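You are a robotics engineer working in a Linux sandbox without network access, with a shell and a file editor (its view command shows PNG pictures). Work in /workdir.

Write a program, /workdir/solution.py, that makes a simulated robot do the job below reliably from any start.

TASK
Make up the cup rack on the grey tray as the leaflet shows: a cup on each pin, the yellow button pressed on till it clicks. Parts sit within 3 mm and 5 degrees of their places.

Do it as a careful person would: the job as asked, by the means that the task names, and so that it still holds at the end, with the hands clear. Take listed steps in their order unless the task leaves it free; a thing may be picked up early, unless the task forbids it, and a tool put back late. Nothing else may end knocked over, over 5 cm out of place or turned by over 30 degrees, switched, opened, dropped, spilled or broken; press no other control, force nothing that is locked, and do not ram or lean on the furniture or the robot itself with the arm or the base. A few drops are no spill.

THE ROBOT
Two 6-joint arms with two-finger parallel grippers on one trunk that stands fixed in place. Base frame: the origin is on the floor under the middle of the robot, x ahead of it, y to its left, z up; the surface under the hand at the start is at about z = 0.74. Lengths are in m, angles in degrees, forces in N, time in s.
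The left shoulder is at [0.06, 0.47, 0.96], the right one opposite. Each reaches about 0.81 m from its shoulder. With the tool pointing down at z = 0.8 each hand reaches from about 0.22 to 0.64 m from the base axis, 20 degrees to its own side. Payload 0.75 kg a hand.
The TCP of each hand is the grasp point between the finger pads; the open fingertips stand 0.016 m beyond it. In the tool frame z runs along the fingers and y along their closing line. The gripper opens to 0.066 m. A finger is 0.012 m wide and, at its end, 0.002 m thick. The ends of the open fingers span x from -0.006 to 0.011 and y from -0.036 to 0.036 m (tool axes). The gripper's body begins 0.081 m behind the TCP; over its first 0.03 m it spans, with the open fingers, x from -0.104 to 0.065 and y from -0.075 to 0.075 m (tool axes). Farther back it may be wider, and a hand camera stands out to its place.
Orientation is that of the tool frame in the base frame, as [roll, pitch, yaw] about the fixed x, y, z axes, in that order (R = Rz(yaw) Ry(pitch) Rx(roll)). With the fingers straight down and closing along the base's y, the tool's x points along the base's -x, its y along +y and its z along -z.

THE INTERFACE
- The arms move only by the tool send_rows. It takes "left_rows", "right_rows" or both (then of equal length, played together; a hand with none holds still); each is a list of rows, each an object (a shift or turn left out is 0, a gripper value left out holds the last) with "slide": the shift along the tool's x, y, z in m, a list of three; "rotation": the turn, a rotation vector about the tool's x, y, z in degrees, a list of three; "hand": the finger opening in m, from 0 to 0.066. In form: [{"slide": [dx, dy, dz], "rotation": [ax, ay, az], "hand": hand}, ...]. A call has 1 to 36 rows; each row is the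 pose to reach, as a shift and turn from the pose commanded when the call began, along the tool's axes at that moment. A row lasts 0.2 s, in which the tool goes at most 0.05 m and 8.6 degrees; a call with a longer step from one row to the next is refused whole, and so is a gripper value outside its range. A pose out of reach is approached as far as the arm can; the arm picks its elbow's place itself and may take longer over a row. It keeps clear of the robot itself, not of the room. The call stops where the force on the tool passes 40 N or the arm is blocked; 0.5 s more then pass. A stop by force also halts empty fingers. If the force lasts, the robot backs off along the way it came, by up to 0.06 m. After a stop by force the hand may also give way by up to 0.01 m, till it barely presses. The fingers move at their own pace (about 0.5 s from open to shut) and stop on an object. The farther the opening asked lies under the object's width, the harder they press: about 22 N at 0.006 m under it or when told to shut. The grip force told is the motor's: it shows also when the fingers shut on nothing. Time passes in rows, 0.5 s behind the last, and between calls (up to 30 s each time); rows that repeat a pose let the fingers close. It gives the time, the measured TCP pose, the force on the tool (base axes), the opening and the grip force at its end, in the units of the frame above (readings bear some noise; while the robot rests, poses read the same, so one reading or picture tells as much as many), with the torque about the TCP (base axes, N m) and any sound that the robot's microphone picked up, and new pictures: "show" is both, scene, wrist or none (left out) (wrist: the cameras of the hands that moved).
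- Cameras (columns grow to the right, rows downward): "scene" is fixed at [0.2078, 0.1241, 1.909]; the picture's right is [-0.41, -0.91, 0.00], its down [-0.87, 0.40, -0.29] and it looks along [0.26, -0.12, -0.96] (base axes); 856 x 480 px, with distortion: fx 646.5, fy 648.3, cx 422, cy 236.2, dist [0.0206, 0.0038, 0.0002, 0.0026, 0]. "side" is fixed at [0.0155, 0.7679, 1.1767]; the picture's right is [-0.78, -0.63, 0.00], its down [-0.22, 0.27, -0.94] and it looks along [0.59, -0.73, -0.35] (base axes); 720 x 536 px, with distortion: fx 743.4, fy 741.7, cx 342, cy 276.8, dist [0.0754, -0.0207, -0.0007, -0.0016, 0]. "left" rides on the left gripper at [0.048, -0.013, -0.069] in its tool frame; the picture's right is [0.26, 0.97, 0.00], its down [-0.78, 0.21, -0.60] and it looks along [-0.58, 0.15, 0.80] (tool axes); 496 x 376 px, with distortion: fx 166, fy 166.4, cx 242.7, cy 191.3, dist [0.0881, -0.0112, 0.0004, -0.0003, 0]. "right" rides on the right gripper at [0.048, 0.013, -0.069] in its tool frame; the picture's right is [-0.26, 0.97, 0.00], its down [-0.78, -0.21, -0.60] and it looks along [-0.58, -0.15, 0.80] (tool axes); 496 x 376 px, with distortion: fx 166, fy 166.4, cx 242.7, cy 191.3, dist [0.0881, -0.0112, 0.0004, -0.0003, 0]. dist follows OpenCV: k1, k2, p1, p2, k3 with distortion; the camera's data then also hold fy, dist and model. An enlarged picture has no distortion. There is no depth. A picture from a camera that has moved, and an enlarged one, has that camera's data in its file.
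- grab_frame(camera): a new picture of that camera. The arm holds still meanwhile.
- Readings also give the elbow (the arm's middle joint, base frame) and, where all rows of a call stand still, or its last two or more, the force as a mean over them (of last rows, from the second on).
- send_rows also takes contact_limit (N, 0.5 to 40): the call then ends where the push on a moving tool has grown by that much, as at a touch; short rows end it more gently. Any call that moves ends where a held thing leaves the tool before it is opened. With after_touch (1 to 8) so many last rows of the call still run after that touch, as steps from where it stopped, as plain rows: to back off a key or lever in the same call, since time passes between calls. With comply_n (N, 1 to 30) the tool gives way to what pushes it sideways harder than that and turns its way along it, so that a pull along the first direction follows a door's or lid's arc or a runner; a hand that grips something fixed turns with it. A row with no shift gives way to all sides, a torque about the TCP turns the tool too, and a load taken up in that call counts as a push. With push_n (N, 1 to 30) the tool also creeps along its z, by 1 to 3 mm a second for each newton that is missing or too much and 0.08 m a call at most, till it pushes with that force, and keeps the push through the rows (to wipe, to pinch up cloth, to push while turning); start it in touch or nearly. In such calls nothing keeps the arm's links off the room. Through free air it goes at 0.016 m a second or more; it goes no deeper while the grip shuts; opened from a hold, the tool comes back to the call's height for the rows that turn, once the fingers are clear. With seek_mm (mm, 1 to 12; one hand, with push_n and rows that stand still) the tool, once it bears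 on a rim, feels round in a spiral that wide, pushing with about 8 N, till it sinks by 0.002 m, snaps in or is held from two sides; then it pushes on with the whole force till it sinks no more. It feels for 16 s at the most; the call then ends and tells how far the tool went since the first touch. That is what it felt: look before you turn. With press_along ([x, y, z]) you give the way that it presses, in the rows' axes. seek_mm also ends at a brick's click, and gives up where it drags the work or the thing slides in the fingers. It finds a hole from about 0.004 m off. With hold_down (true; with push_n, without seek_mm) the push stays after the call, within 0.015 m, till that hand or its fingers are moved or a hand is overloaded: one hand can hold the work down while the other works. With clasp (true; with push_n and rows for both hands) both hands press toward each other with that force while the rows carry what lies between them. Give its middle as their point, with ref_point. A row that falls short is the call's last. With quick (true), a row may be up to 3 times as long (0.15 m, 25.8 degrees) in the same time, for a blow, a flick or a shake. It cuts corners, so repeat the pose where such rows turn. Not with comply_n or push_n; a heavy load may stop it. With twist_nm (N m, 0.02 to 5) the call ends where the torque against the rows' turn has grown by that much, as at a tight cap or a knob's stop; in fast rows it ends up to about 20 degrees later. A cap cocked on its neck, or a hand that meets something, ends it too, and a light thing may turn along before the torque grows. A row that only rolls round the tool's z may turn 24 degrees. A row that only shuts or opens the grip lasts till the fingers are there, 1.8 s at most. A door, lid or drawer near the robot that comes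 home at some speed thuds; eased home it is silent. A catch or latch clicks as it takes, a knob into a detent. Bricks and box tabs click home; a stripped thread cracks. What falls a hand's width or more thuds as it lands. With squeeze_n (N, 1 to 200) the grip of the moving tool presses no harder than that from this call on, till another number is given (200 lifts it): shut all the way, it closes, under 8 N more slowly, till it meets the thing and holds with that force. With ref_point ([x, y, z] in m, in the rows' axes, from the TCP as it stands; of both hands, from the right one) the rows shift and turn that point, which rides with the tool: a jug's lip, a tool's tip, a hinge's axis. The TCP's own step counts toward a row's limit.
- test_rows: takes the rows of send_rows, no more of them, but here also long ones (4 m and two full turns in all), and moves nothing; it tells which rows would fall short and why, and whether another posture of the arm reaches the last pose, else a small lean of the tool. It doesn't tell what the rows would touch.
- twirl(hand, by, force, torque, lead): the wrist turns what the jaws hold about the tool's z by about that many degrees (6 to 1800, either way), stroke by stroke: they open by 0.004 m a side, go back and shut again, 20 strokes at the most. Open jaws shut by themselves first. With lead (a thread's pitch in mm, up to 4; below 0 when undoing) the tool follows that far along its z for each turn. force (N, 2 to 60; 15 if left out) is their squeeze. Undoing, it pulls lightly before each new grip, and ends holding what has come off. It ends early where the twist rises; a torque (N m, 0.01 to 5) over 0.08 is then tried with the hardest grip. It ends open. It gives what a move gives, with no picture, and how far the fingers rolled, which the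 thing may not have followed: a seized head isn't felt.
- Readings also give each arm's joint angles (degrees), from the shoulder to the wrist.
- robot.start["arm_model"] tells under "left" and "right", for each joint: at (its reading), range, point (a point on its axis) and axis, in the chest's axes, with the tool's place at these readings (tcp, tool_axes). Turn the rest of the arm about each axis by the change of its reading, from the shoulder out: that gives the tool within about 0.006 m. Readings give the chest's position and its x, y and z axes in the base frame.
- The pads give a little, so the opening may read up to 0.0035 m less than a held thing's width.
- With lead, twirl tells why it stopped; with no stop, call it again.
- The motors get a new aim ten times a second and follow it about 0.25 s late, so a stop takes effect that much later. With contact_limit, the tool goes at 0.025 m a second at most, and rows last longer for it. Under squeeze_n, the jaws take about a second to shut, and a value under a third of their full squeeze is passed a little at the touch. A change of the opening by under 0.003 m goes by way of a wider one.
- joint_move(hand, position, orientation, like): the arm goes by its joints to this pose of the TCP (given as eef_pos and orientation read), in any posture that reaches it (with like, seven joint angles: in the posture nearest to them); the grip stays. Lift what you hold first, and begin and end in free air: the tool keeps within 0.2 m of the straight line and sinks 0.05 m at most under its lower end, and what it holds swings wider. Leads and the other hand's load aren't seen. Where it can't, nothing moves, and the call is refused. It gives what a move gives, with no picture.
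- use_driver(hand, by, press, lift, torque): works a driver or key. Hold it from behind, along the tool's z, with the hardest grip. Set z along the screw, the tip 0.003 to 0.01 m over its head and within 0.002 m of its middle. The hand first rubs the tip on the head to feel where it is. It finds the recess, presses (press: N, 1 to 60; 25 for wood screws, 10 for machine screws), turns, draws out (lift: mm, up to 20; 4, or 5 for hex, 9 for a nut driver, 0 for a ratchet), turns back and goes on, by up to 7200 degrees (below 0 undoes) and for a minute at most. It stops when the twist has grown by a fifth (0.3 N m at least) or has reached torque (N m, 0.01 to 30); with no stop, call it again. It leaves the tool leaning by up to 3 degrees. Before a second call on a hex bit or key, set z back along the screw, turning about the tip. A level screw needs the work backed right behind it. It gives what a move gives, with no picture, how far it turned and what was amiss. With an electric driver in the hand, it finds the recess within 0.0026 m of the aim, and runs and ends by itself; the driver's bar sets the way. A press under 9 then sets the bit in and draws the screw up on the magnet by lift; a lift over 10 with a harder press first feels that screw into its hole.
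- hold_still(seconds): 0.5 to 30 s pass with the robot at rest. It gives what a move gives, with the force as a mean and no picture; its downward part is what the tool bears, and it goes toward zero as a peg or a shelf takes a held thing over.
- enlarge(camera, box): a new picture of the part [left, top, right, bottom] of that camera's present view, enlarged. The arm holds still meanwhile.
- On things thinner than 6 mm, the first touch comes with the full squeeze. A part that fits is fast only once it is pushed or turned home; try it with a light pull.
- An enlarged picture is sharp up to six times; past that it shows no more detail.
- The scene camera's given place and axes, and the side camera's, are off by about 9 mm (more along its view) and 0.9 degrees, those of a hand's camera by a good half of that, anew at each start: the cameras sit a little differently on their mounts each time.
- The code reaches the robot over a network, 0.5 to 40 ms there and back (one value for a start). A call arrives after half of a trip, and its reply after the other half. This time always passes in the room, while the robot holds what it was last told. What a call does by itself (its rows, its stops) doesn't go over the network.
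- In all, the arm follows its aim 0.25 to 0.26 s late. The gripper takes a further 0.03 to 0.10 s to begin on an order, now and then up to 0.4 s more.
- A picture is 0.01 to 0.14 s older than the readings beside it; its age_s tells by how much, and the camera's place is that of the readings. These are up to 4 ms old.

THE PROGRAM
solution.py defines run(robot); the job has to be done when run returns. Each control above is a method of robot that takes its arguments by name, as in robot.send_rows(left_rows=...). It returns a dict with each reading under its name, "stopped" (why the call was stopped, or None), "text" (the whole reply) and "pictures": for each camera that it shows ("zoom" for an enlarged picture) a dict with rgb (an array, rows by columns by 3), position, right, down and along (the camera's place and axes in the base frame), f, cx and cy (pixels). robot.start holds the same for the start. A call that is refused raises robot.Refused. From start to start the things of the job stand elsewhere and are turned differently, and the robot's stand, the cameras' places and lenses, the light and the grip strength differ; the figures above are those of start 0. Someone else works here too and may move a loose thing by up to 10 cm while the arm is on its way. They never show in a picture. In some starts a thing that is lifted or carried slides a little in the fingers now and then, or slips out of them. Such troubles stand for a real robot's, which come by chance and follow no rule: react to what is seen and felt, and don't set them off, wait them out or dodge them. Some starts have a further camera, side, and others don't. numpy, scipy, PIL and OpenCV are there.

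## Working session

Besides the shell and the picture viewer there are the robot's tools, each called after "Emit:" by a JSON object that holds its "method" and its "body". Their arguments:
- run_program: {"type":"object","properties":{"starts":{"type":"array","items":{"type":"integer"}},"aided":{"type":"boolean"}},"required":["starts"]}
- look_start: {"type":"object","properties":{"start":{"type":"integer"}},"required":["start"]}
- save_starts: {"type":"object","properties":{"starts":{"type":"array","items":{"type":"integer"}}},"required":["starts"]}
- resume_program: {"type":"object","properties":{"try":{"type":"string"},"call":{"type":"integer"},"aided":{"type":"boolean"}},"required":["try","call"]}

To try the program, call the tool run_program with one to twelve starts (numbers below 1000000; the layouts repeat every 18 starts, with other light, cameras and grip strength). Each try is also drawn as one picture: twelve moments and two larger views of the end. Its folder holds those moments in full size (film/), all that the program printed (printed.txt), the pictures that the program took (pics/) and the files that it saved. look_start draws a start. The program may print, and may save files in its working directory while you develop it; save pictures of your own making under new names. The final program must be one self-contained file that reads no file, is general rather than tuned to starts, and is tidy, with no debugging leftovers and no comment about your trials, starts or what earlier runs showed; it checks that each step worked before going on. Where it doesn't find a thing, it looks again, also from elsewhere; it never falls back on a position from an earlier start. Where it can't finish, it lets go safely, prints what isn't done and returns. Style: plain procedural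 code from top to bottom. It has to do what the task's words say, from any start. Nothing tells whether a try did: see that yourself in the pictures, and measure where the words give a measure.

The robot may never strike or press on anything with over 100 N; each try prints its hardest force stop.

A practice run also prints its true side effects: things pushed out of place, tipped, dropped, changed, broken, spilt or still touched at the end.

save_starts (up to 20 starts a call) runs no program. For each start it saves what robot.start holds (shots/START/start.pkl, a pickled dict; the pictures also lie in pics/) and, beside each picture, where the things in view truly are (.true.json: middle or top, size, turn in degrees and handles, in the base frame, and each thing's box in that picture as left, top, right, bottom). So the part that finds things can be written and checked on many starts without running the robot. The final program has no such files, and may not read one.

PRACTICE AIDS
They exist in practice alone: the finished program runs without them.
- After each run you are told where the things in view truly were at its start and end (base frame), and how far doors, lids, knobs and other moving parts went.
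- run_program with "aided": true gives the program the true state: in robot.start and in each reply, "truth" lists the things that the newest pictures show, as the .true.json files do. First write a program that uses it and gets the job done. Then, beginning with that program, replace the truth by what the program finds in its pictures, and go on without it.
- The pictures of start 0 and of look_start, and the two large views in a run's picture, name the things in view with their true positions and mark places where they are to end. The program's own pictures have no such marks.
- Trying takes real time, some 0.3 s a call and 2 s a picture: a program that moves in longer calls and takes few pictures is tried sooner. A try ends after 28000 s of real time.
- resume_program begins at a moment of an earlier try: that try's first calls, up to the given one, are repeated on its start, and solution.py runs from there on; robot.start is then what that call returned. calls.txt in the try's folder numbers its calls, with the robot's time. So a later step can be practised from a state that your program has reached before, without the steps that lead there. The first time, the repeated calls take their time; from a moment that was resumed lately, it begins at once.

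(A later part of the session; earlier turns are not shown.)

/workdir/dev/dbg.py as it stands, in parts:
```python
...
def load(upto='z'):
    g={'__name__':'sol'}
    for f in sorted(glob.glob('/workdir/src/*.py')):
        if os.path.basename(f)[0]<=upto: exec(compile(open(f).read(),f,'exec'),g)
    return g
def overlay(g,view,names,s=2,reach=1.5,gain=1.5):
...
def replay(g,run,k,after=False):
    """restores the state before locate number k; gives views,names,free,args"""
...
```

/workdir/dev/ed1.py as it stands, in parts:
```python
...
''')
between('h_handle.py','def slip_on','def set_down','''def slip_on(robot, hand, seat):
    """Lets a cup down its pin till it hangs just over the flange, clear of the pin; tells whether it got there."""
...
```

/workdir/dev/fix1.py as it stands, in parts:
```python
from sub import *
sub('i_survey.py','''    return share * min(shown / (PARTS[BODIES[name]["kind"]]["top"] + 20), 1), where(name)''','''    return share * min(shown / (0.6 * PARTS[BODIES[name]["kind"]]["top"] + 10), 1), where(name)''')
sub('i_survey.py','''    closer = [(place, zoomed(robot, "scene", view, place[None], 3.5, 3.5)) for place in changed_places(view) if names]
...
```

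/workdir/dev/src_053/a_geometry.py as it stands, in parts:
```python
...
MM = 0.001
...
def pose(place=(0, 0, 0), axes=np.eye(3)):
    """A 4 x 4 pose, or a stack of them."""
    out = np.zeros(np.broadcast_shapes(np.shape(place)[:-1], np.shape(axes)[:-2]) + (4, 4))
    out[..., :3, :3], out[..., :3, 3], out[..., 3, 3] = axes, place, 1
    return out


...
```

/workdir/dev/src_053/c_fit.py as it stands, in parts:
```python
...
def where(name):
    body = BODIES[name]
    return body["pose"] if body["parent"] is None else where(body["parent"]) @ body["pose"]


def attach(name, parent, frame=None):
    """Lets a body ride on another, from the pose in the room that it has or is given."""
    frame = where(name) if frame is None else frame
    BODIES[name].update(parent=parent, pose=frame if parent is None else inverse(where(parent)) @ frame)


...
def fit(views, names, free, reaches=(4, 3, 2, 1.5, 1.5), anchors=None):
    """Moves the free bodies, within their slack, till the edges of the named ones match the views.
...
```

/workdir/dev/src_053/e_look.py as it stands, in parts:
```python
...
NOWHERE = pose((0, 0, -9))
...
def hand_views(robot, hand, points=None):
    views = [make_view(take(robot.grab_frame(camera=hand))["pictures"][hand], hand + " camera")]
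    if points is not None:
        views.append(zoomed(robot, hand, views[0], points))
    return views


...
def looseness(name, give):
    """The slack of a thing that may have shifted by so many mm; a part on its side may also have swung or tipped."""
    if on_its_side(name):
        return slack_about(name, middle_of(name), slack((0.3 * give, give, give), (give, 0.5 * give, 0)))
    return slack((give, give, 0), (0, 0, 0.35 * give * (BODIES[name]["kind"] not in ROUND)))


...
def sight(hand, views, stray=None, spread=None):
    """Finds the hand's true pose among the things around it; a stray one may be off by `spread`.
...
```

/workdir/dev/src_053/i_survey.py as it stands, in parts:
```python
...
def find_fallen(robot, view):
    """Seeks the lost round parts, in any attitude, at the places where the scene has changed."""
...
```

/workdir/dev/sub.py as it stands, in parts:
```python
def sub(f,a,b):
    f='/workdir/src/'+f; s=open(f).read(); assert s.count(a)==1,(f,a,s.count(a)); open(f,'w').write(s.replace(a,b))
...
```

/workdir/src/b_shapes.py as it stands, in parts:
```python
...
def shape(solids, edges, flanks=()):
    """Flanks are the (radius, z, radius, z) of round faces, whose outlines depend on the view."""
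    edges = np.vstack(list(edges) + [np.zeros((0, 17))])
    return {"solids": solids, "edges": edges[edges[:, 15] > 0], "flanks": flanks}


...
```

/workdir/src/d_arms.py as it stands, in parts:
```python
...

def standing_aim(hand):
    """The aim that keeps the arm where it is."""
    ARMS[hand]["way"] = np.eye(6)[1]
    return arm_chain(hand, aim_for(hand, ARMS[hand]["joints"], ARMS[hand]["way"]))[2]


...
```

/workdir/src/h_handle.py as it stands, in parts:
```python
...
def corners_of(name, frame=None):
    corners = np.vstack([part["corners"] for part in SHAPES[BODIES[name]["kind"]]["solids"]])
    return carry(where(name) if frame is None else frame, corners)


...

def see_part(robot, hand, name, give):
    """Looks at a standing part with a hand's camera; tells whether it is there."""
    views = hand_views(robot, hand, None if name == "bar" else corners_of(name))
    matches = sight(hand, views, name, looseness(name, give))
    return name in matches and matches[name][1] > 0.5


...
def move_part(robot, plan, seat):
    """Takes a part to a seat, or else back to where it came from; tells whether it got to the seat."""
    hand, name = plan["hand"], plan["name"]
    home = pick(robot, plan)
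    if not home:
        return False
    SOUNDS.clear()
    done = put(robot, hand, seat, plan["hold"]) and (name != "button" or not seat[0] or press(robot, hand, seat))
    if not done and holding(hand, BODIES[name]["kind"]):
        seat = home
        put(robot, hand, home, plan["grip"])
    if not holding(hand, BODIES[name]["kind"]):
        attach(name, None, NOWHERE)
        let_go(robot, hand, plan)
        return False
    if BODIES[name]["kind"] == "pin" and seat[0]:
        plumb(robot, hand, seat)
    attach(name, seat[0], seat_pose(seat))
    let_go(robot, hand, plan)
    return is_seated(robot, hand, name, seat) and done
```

```bash
cd /workdir; cat dev/pv.py; cat dev/tlog.py; cat dev/dbg.py | head -60; ls runs/053_start233 | head -20; sed -n 39,70p runs/053_start233/trace.txt | cut -c1-200
```

```text
# usage: pv.py run id [id...] -> raw pictures (ov/pNNN) ; id may be Lk for those of locate k
import pickle,sys,cv2,numpy as np
run=sys.argv[1]; S=None; ids=[]
for a in sys.argv[2:]:
    if a[0]=='L':
        S=S or pickle.load(open(f'/workdir/runs/{run}/states.pkl','rb')); k,*off=a[1:].split('+'); v=[s for s in S if s[0]==int(k)][0][3]
        ids+=[v[0]+int(off[0])] if off else v
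    else: ids.append(int(a))
I=[]
for i in ids:
    p,c=pickle.load(open(f'/workdir/runs/{run}/ov/p%03d.pkl'%i,'rb')); im=cv2.imdecode(p['rgb'],1)[:,:,::-1].copy(); s=min(800/im.shape[1],520/im.shape[0]); im=cv2.resize(im,None,fx=s,fy=s,interpolation=cv2.INTER_CUBIC)
    im=np.clip(im*(160/max(np.percentile(im,85),30)),0,255).astype('u1')
    im=cv2.copyMakeBorder(im,0,520-len(im),0,800-im.shape[1],0); cv2.putText(im,str(i),(5,25),0,.9,(0,0,255),2); I.append(im)
I+=[I[0]*0]*(len(I)%2); cv2.imwrite('/workdir/dev/a.png',np.vstack([np.hstack(I[k:k+2]) for k in range(0,len(I),2)])); print(ids)
_TL=[]
def _tlog(tag,hand,name,seat):
    if 'truth' in READING and seat[0]:
        _TL.append(dict(tag=tag,loc=_N['loc'],hand=hand,name=name,est=where(name),seat=seat_pose(seat),cam=where(hand+' camera'),truth=READING['truth'],on=seat[0]))
        _pk.dump(_TL,open('tlog.pkl','wb'))
_lo=look_over
def look_over(robot,hand,seat):
    r=_lo(robot,hand,seat); r and _tlog('look',hand,ARMS[hand]['holds'],seat); return r
_is=is_seated
def is_seated(robot,hand,name,seat):
    r=_is(robot,hand,name,seat); _tlog('rest',hand,name,seat); return r
import numpy as np, cv2, glob, pickle, sys, os
np.set_printoptions(precision=2,suppress=True,linewidth=200)
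def load(upto='z'):
    g={'__name__':'sol'}
    for f in sorted(glob.glob('/workdir/src/*.py')):
        if os.path.basename(f)[0]<=upto: exec(compile(open(f).read(),f,'exec'),g)
    return g
def overlay(g,view,names,s=2,reach=1.5,gain=1.5):
    im=np.clip(view['image'][:,:,::-1]*gain,0,255).astype('u1'); im=cv2.resize(im,None,fx=s,fy=s,interpolation=cv2.INTER_CUBIC)
    for n in names:
        rows=g['samples'](view,n)
        if not len(rows): continue
        _,px,nr,sg=g['in_image'](view,g['inverse'](g['where'](view['camera']))@g['where'](n),rows)
        off,cl=g['find_edges'](view,px,nr,sg,reach)
        for p,o,c in zip(px,off,cl):
            col=(0,255,0) if c>.2 and abs(o)<1 else (0,200,255) if c>.2 else (0,0,255)
            x,y=np.round((p+.5)*s-.5).astype(int); im[max(y,0):y+(2 if s>1 else 1),max(x,0):x+(2 if s>1 else 1)]=col
    return im
def replay(g,run,k,after=False):
    """restores the state before locate number k; gives views,names,free,args"""
    S=pickle.load(open(f'/workdir/runs/{run}/states.pkl','rb')); _,B,A,ids,names,free,a,kw,*post=[s for s in S if s[0]==k][0]
    if after:
        for n,p in post[0].items(): B[n]['pose']=p
    g['BODIES'].clear(); g['BODIES'].update(B); g['ARMS'].clear(); g['ARMS'].update(A); V=[]
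    for i in ids:
        p,c=pickle.load(open(f'/workdir/runs/{run}/ov/p%03d.pkl'%i,'rb')); p['rgb']=cv2.imdecode(p['rgb'],1); V.append(g['make_view'](p,c))
    return V,names,free,a,kw
def six(g,T): s=g['untwist'](T); return np.r_[s[:3]*1e3,np.degrees(s[3:])]
calls.txt
end.pkl
film
film.png
ov
pics
printed.txt
solution.py
states.pkl
trace.txt
[6 c16 73s] >> slide_bar cost=10.2 hand=left name=bar height=10
[6 c17 81s]     send_rows l {'n': 36} t60 [657.4 234.7 792.5] F [-12.0, 7.5, 3.1] w66.0 0.0   
[6 c18 82s]     send_rows l {'n': 1} t60 [657.5 234.6 792.5] F [-11.4, 7.1, 3.3] w66.0 0.1   
[6 c18 82s]       err [ -1.7   2.6 -15.1] dq [ 1.8 16.4 -6.8 -4.9  4.1  5. ] q [-27.  55.  58.  28.  44. -48.] way [-1  1 -1  1 -1 -1]
[6 c18 82s] << travel (True, 'left')
[7 c19 86s]   locate left 0.60 step [ 0.9  4.8  0.2 -0.5  0.2 -0.4] sd [1.3 2.3 1.  0.4 0.3 0.4] tray:12/0.0 bar:303/0.7 cup 3:29/0.7
[8 c19 88s]   locate left 0.56 step [-3.1  3.5  3.2  0.3  0.1  0.4] sd [1.3 3.2 0.9 0.5 0.4 0.6] tray:4/0.0 bar:306/0.7 cup 3:13/0.2
[8 c20 91s]     send_rows l {'n': 4} t65 [661.2 229.  797.1] F [2.2, -1.3, -2.0] w66.0 0.0   
[8 c20 91s]       err [-0.2  0.6 -3.3] dq [ 1.   2.2  1.9 -0.8 -4.  -0.8] q [-28.  55.  58.  29.  43. -49.] way [-1 -1 -1  1 -1 -1]
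[8 c21 93s]     send_rows l {'n': 4} t66 [672.6 231.8 775.2] F [-14.6, 6.8, 3.6] w66.0 0.1   
[8 c21 93s]       err [-2.9  1.9 -3.7] dq [ 0.5 -1.3  8.1 -0.7 -0.6 -0.8] q [-27.  60.  52.  28.  44. -48.] way [ 1  1 -1 -1  1  1]
[9 c22 94s]   locate left 0.65 step [ 0.2  0.3  0.1  0.  -0.1  0. ] sd [0.9 1.4 0.7 0.3 0.3 0.3] bar:260/0.7
[9 c23 95s]     send_rows l {'n': 2} t68 [677.8 229.4 773.8] F [-15.7, 7.3, 3.6] w66.0 0.1   
[9 c23 95s]       err [-0.5 -0.5 -1.2] dq [-0.5  3.9 -7.2 -4.3  7.7  5.4] q [-27.  62.  49.  27.  45. -47.] way [ 1  1 -1 -1  1  1]
[9 c23 95s] << approach True
[9 c24 96s]     send_rows l {'n': 3} t69 [682.4 230.3 770.9] F [-9.9, 5.1, 3.7] w66.0 0.1   
[9 c24 96s]       err [0.8 0.1 1. ] dq [ 0.1 -2.7  5.6  5.4 -7.6 -4.3] q [-27.  62.  49.  28.  44. -47.] way [ 1  1 -1  1 -1 -1]
[9 c25 98s]     send_rows l {'n': 5} t70 [681.6 230.5 768.7] F [-9.2, 4.1, 6.3] w65.8 0.0   
[9 c25 98s]       err [ 0.   0.2 -1.3] dq [-0.2  1.8 -1.   2.3  0.1 -3. ] q [-27.  63.  48.  27.  45. -47.] way [ 1  1 -1 -1  1  1]
[9 c26 101s]     send_rows l {'n': 7} t72 [650.3 248.9 772.7] F [14.5, -6.7, -1.7] w66.0 0.0   
[9 c26 101s]       err [ 0.7 -2.   2.2] dq [-0.2 -3.   2.9 -1.  -7.3 -4.5] q [-27.  54.  65.  34.  38. -58.] way [ 1 -1  1  1 -1 -1]
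[9 c27 103s]     send_rows l {'n': 5} t74 [649.8 249.6 785.5] F [9.7, -5.8, -5.1] w66.0 0.1   
[9 c27 103s]       err [-0.5  0.7 -2.2] dq [-0.2  1.6  1.6  4.2 -1.1 -4.3] q [-27.  53.  66.  33.  39. -57.] way [ 1 -1  1 -1  1  1]
[9 c28 104s]     send_rows l {'n': 4} t75 [630.7 247.4 813.9] F [11.7, -6.0, -4.5] w66.0 0.1   
[9 c28 104s]       err [ 0.1  0.6 -0.7] dq [ 0.5  0.5  0.7  1.4 -1.  -1.9] q [-28.  47.  72.  34.  39. -59.] way [-1 -1  1  1  1 -1]
[10 c29 106s]   locate left 0.76 step [ 2.6  0.9 -2.1  0.5 -0.   0.6] sd [0.6 1.  0.5 0.2 0.2 0.2] tray:70/0.9 bar:366/0.7 cup 3:52/0.7
[10 c29 106s] << slide_bar (np.True_, array([-3.6, -4.8,  0. ,  0. , -0. ,  3.2]))
[10 c30 111s]     send_rows l {'n': 36} t83 [ 165.8  772.1 1076.7] F [4.5, 6.4, 2.6] w66.0 0.1   
[10 c31 113s]     send_rows l {'n': 3} t84 [ 165.7  772.  1076.6] F [3.5, 6.8, 2.3] w66.0 0.0   
[10 c31 113s]       err [-2.2 -1.   6.8] dq [ -0.1 -12.    0.4   5.2  -2.4  -0.1] q [ 69. -13. 102.   2.  83.  -3.] way [ 1 -1  1 -1  1  1]
[10 c31 113s] << travel (True, 'left')
[11 c34 117s] == survey tray:222/0.78 leaflet:147/0.95 bar:160/0.72 block:96/0.81 button:30/0.85 cup 1:28/0.98 cup 2:28/0.97 cup 3:36/0.92 cup 4:36/0.90 cup 5:37/0.89 pin 1:187/0.76 pin 2:186/0.67 pin
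```

```bash
cd /workdir; cat > dev/t48.py <<'E'
import sys; sys.path.insert(0,'/workdir/dev')
from dbg import *
g=load(); run=sys.argv[1]; I=[]
for k in map(int,sys.argv[2:]):
    V,names,free,a,kw=replay(g,run,k,after=True)
    print(k,g['where']('bar')[:3,3]*1e3,g['heading'](g['where']('bar')[:3,0]),g['where']('left')[:3,3]*1e3)
    im=overlay(g,V[0],[n for n in g['standing']() if n!='stand'],s=2); s=min(800/im.shape[1],600/im.shape[0]); im=cv2.resize(im,None,fx=s,fy=s,interpolation=cv2.INTER_AREA)
    I.append(cv2.copyMakeBorder(im,0,600-len(im),0,800-im.shape[1],0))
I+=[I[0]*0]*(len(I)%2); cv2.imwrite('/workdir/dev/a.png',np.vstack([np.hstack(I[k:k+2]) for k in range(0,len(I),2)]))
E
python3 dev/t48.py 053_start233 6 8 10 11
```

```text
6 [682.49 192.41 740.  ] 5.954743870355651 [ 148.98  767.64 1077.85]
8 [682.81 191.83 740.  ] 5.90172827599084 [653.39 230.83 793.96]
10 [645.38 208.58 740.  ] 13.176042713969169 [617.46 244.42 815.28]
11 [645.38 208.58 740.  ] 13.176042713969169 [ 148.5   769.8  1076.17]
```

View /workdir/dev/a.png

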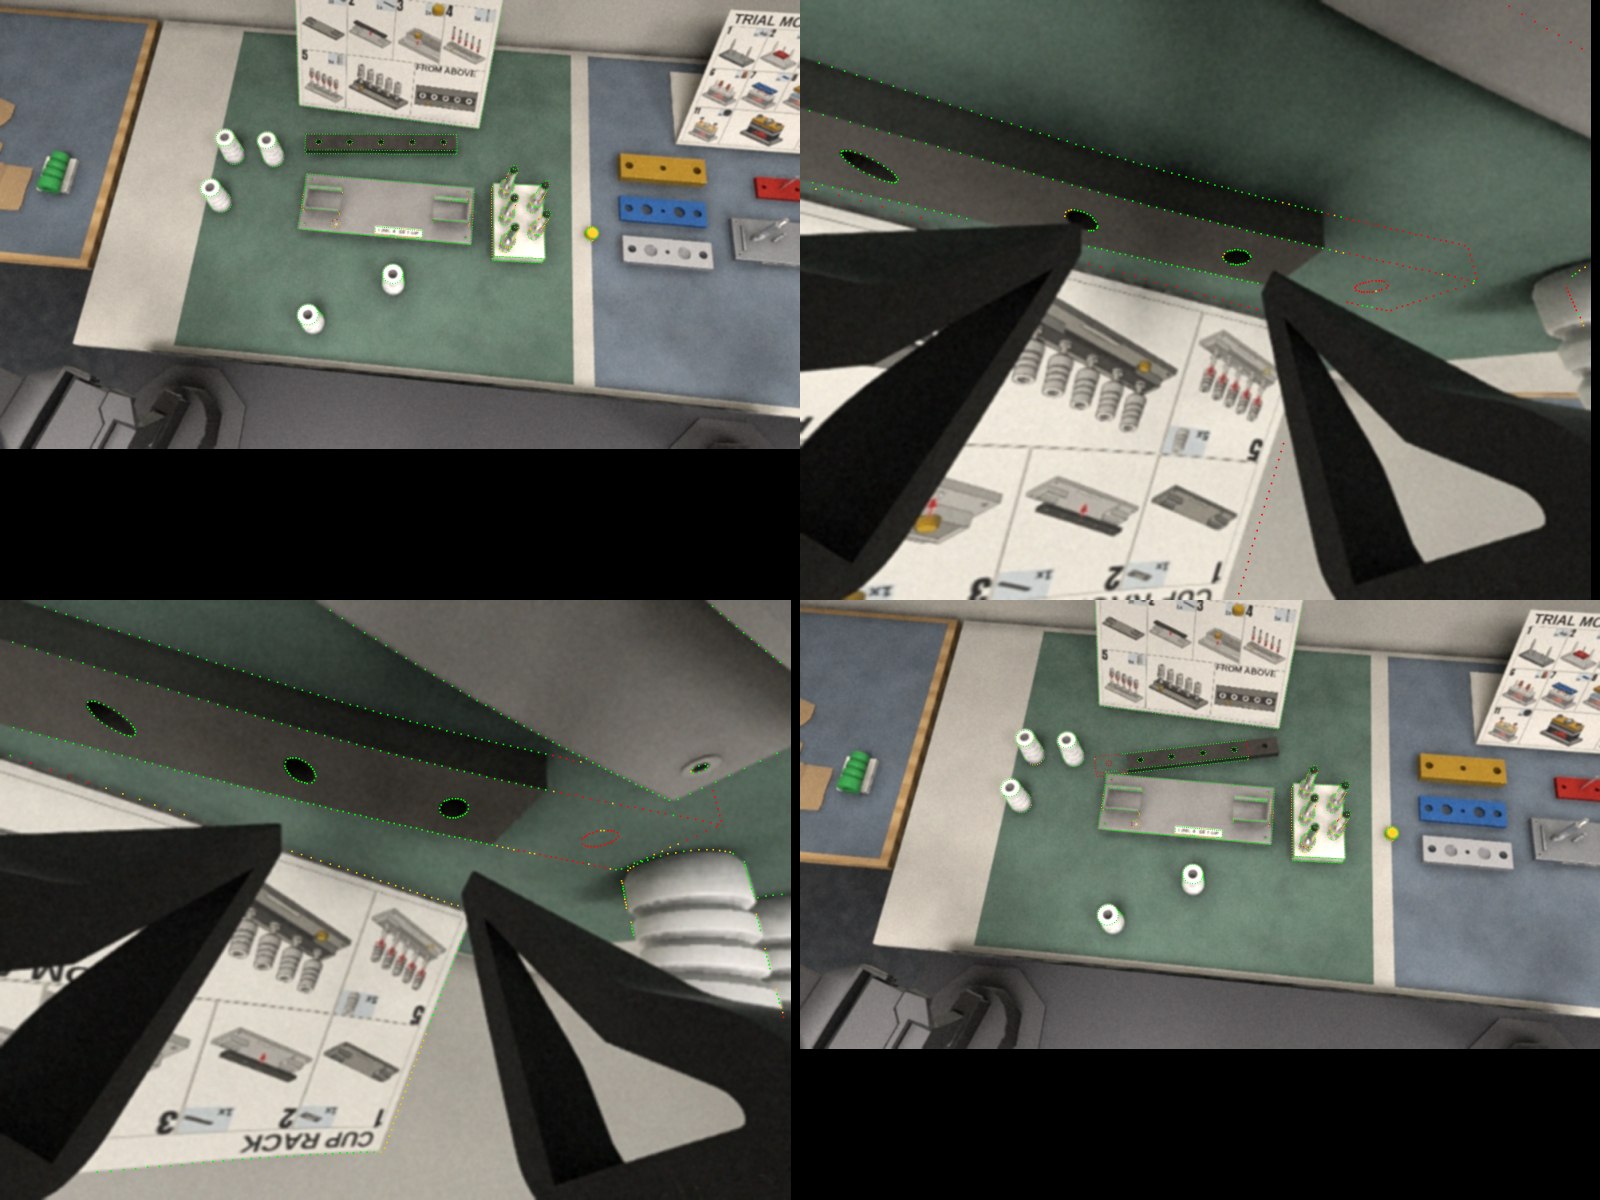

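```bash
cd /workdir; cat > dev/t49.py <<'E'
import sys; sys.path.insert(0,'/workdir/dev')
from dbg import *
from multiprocessing import Pool
def one(run):
    g=load(); out=[]
    try: S=pickle.load(open(f'/workdir/runs/{run}/states.pkl','rb'))
    except Exception: return out
    for s in S:
        B=s[1]
        if B['bar']['parent'] or B['bar']['pose'][2,3]<0 or 'bar' not in s[4]: continue
        if s[5] and not any(np.linalg.norm(B[h]['pose'][:3,3]-B['bar']['pose'][:3,3])<0.13 for h in('left','right')): continue
        V,names,free,a,kw=replay(g,run,s[0],after=True); P=g['where']('bar'); r=[]
        for sh in (0,-70,70):
            g['attach']('bar',None,P@g['pose']((0,sh*1e-3,0)))
            r.append(g['fit'](V[:1],['bar'],{'bar':g['looseness']('bar',1)},(2,1.5))[0]['bar'])
        out.append((run,s[0],V[0]['camera'],np.array(r)))
    return out
runs=[os.path.basename(p) for r in ('040','046','053') for p in sorted(glob.glob(f'/workdir/runs/{r}_*'))]
R=[e for o in Pool(4).map(one,runs) for e in o]; pickle.dump(R,open('/workdir/dev/t49.pkl','wb'))
for c in (0.35,0.5):
  for cam in ('scene','hand'):
    D=np.array([(lambda v:v[0]-v[1:])(e[3][:,0]*(e[3][:,1]-c)) for e in R if (e[2][0]=='s')==(cam=='scene') and '233' not in e[0]])
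    print(c,cam,len(D),np.percentile(D,[0,2,5,10,25,50]))
for e in R:
    if '233' in e[0]: print(e[1],e[2],e[3][:,0]*(e[3][:,1]-.35))
E
nproc; time python3 dev/t49.py
```

```text
2
0.35 scene 86 [12.78 18.88 19.36 21.02 25.55 29.5 ]
0.35 hand 142 [ 1.31  3.32  6.36  8.34 13.43 25.51]
0.5 scene 86 [ 9.77 15.83 16.85 19.99 25.02 29.74]
0.5 hand 142 [ 2.53  4.58  7.02  9.57 13.69 26.24]
1 scene camera [88.26 57.25 59.22]
6 scene camera [89.35 55.19 59.57]
7 left camera [106.86 134.06  96.73]
8 left camera [107.47 136.46  95.79]
9 left camera [ 80.38 107.19  68.89]
10 left camera [135.34 172.31 119.6 ]
11 scene camera [58.51 91.5  35.19]
12 left camera [85.1  95.33 75.55]
13 left camera [85.   92.26 74.08]
27 left camera [74.34 87.59 68.55]
28 scene camera [55.83 89.34 32.06]
29 left camera [ 89.4  104.87  80.32]
30 left camera [80.67 88.59 69.11]
44 left camera [83.25 95.69 76.27]
45 scene camera [53.39 89.47 31.83]
46 left camera [ 91.75 103.39  83.48]
47 left camera [89.16 97.65 80.44]
61 left camera [64.01 85.   60.3 ]
62 scene camera [52.39 87.72 32.9 ]
63 left camera [ 90.01 105.94  79.51]
64 left camera [82.22 99.12 68.48]
66 scene camera [52.16 26.84 84.17]
67 scene camera [49.55 24.71 83.2 ]
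68 scene camera [51.47 25.37 83.55]
69 scene camera [49.35 23.11 82.28]
real	0m10.764s
user	0m19.821s
sys	0m0.962s
```

```bash
cd /workdir/dev; python3 - <<'E'
from sub import *
sub('h_handle.py','''def see_part(robot, hand, name, give):
    """Looks at a standing part with a hand's camera; tells whether it is there."""
    views = hand_views(robot, hand, None if name == "bar" else corners_of(name))
    matches = sight(hand, views, name, looseness(name, give))
    return name in matches and matches[name][1] > 0.5
''','''def count_holes(view):
    """The loose bar looks much the same one hole further on, so it is tried there too; tells whether it stays."""
    frames, ratings = where("bar") @ pose(np.outer((0, -70, 70), (0, MM, 0))), []
    for frame in frames:
        attach("bar", None, frame)
        shown, share = fit([view], ["bar"], {"bar": looseness("bar", 1)}, (2, 1.5))[0]["bar"]
        ratings.append(shown * (share - 0.5))
    attach("bar", None, frames[np.argmax(ratings)])
    return np.argmax(ratings) == 0


def see_part(robot, hand, name, give):
    """Looks at a standing part with a hand's camera; tells whether it is there."""
    views = hand_views(robot, hand, None if name == "bar" else corners_of(name))
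    matches = sight(hand, views, name, looseness(name, give))
    return name in matches and matches[name][1] > 0.5 and (name != "bar" or count_holes(views[0]))
''')
sub('i_survey.py','''            attach(name, None, NOWHERE)
    find_fallen(robot, view)
''','''            attach(name, None, NOWHERE)
        elif name == "bar":
            count_holes(view)
    find_fallen(robot, view)
''')
E
cd ..; sed -n 1,85p src/a_geometry.py; cat dev/sum.sh; cat dev/build.py
```

```text
"""Makes up the cup rack: bar into the tray, button onto its stud, five pins, five cups.

Every part is found by fitting the edges of its shape to the pictures. Lengths are in metres
and angles in degrees, but the shapes of the parts are written down in millimetres.
"""
from collections import Counter
from operator import itemgetter

import cv2
import numpy as np
from scipy.linalg import block_diag
from scipy.spatial import ConvexHull
from scipy.spatial.transform import Rotation

MM = 0.001
TABLE = 0.74
UP = np.array([0.0, 0.0, 1.0])
HANDS = ("left", "right")
RANDOM = np.random.default_rng(0)


# ---------------------------------------------------------------- poses

def pose(place=(0, 0, 0), axes=np.eye(3)):
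    """A 4 x 4 pose, or a stack of them."""
    out = np.zeros(np.broadcast_shapes(np.shape(place)[:-1], np.shape(axes)[:-2]) + (4, 4))
    out[..., :3, :3], out[..., :3, 3], out[..., 3, 3] = axes, place, 1
    return out


def turn(order, *angles):
    angles = np.stack(np.broadcast_arrays(*angles), -1)
    turns = Rotation.from_euler(order, angles.reshape(-1, len(order)), degrees=True)
    return turns.as_matrix().reshape(angles.shape[:-1] + (3, 3))


def inverse(frame):
    return np.linalg.inv(frame)


def carry(frame, points):
    """Points of a frame in the frame's parent; a stack of frames gives a stack of point sets."""
    place = frame[:3, 3] if frame.ndim == 2 else frame[..., None, :3, 3]
    return np.asarray(points) @ frame[..., :3, :3].swapaxes(-1, -2) + place


def shifted(frame, shift):
    return pose(frame[..., :3, 3] + shift, frame[..., :3, :3])


def raised(frame, height):
    return shifted(frame, height * UP)


def twist(step):
    """The pose for a shift and a rotation vector in radians."""
    axes = Rotation.from_rotvec(step[..., 3:].reshape(-1, 3)).as_matrix()
    return pose(step[..., :3], axes.reshape(step.shape[:-1] + (3, 3)))


def untwist(frame):
    turns = Rotation.from_matrix(frame[..., :3, :3].reshape(-1, 3, 3)).as_rotvec()
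    return np.concatenate([frame[..., :3, 3], turns.reshape(frame.shape[:-2] + (3,))], -1)


def length(vectors):
    return np.linalg.norm(vectors, axis=-1)


def unit(vectors):
    return vectors / (length(vectors)[..., None] + 1e-12)


def tilt(frame):
    return np.degrees(np.arccos(np.clip(frame[2, 2], -1, 1)))


def heading(vector):
    return np.degrees(np.arctan2(vector[1], vector[0]))


def wrapped(angle):
    return (angle + 180) % 360 - 180


#!/bin/sh
# one line per step
grep "try_plan\|<< lower\|<< approach F\|travel (F\|centre F\|slide_bar\|LOST \['\|<< press\|SLID\|stopped in\|out of reach" /workdir/runs/$1/trace.txt | sed -E 's/== survey.*LOST/LOST/; s/array//; s/ +send_rows.*(stopped in row [0-9]+|out of reach)(.{0,40}).*/\1\2/; s/np.True_/True/; s/cost=//; s/hand=//; s/name=//; s/height=/h/; s/lean=/l/; s/ turn=[-0-9.]+//; s/  +/ /g' | awk '/>> /{printf "\n%s %s ",$1,$2} {sub(/^\[[0-9]+ c[0-9]+ [0-9]+s\] (<<|>>)? ?(try_plan )?/,""); printf "%s | ", $0}' | cut -c1-${2:-260}; echo
import sys,glob,os
# usage: build.py [upto] [extra files...]
upto=sys.argv[1] if len(sys.argv)>1 else 'z'
s=''.join(open(f).read() for f in sorted(glob.glob('/workdir/src/*.py')) if os.path.basename(f)[0]<=upto)
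for f in sys.argv[2:]: s+='\n'+open(f).read()
open('/workdir/solution.py','w').write(s.rstrip()+'\n'); compile(s,'solution.py','exec'); print(len(s.splitlines()),'lines')
```

```bash
cd /workdir; cp -r src dev/src_056; python3 dev/build.py z dev/harness.py
```

```text
2107 lines
```

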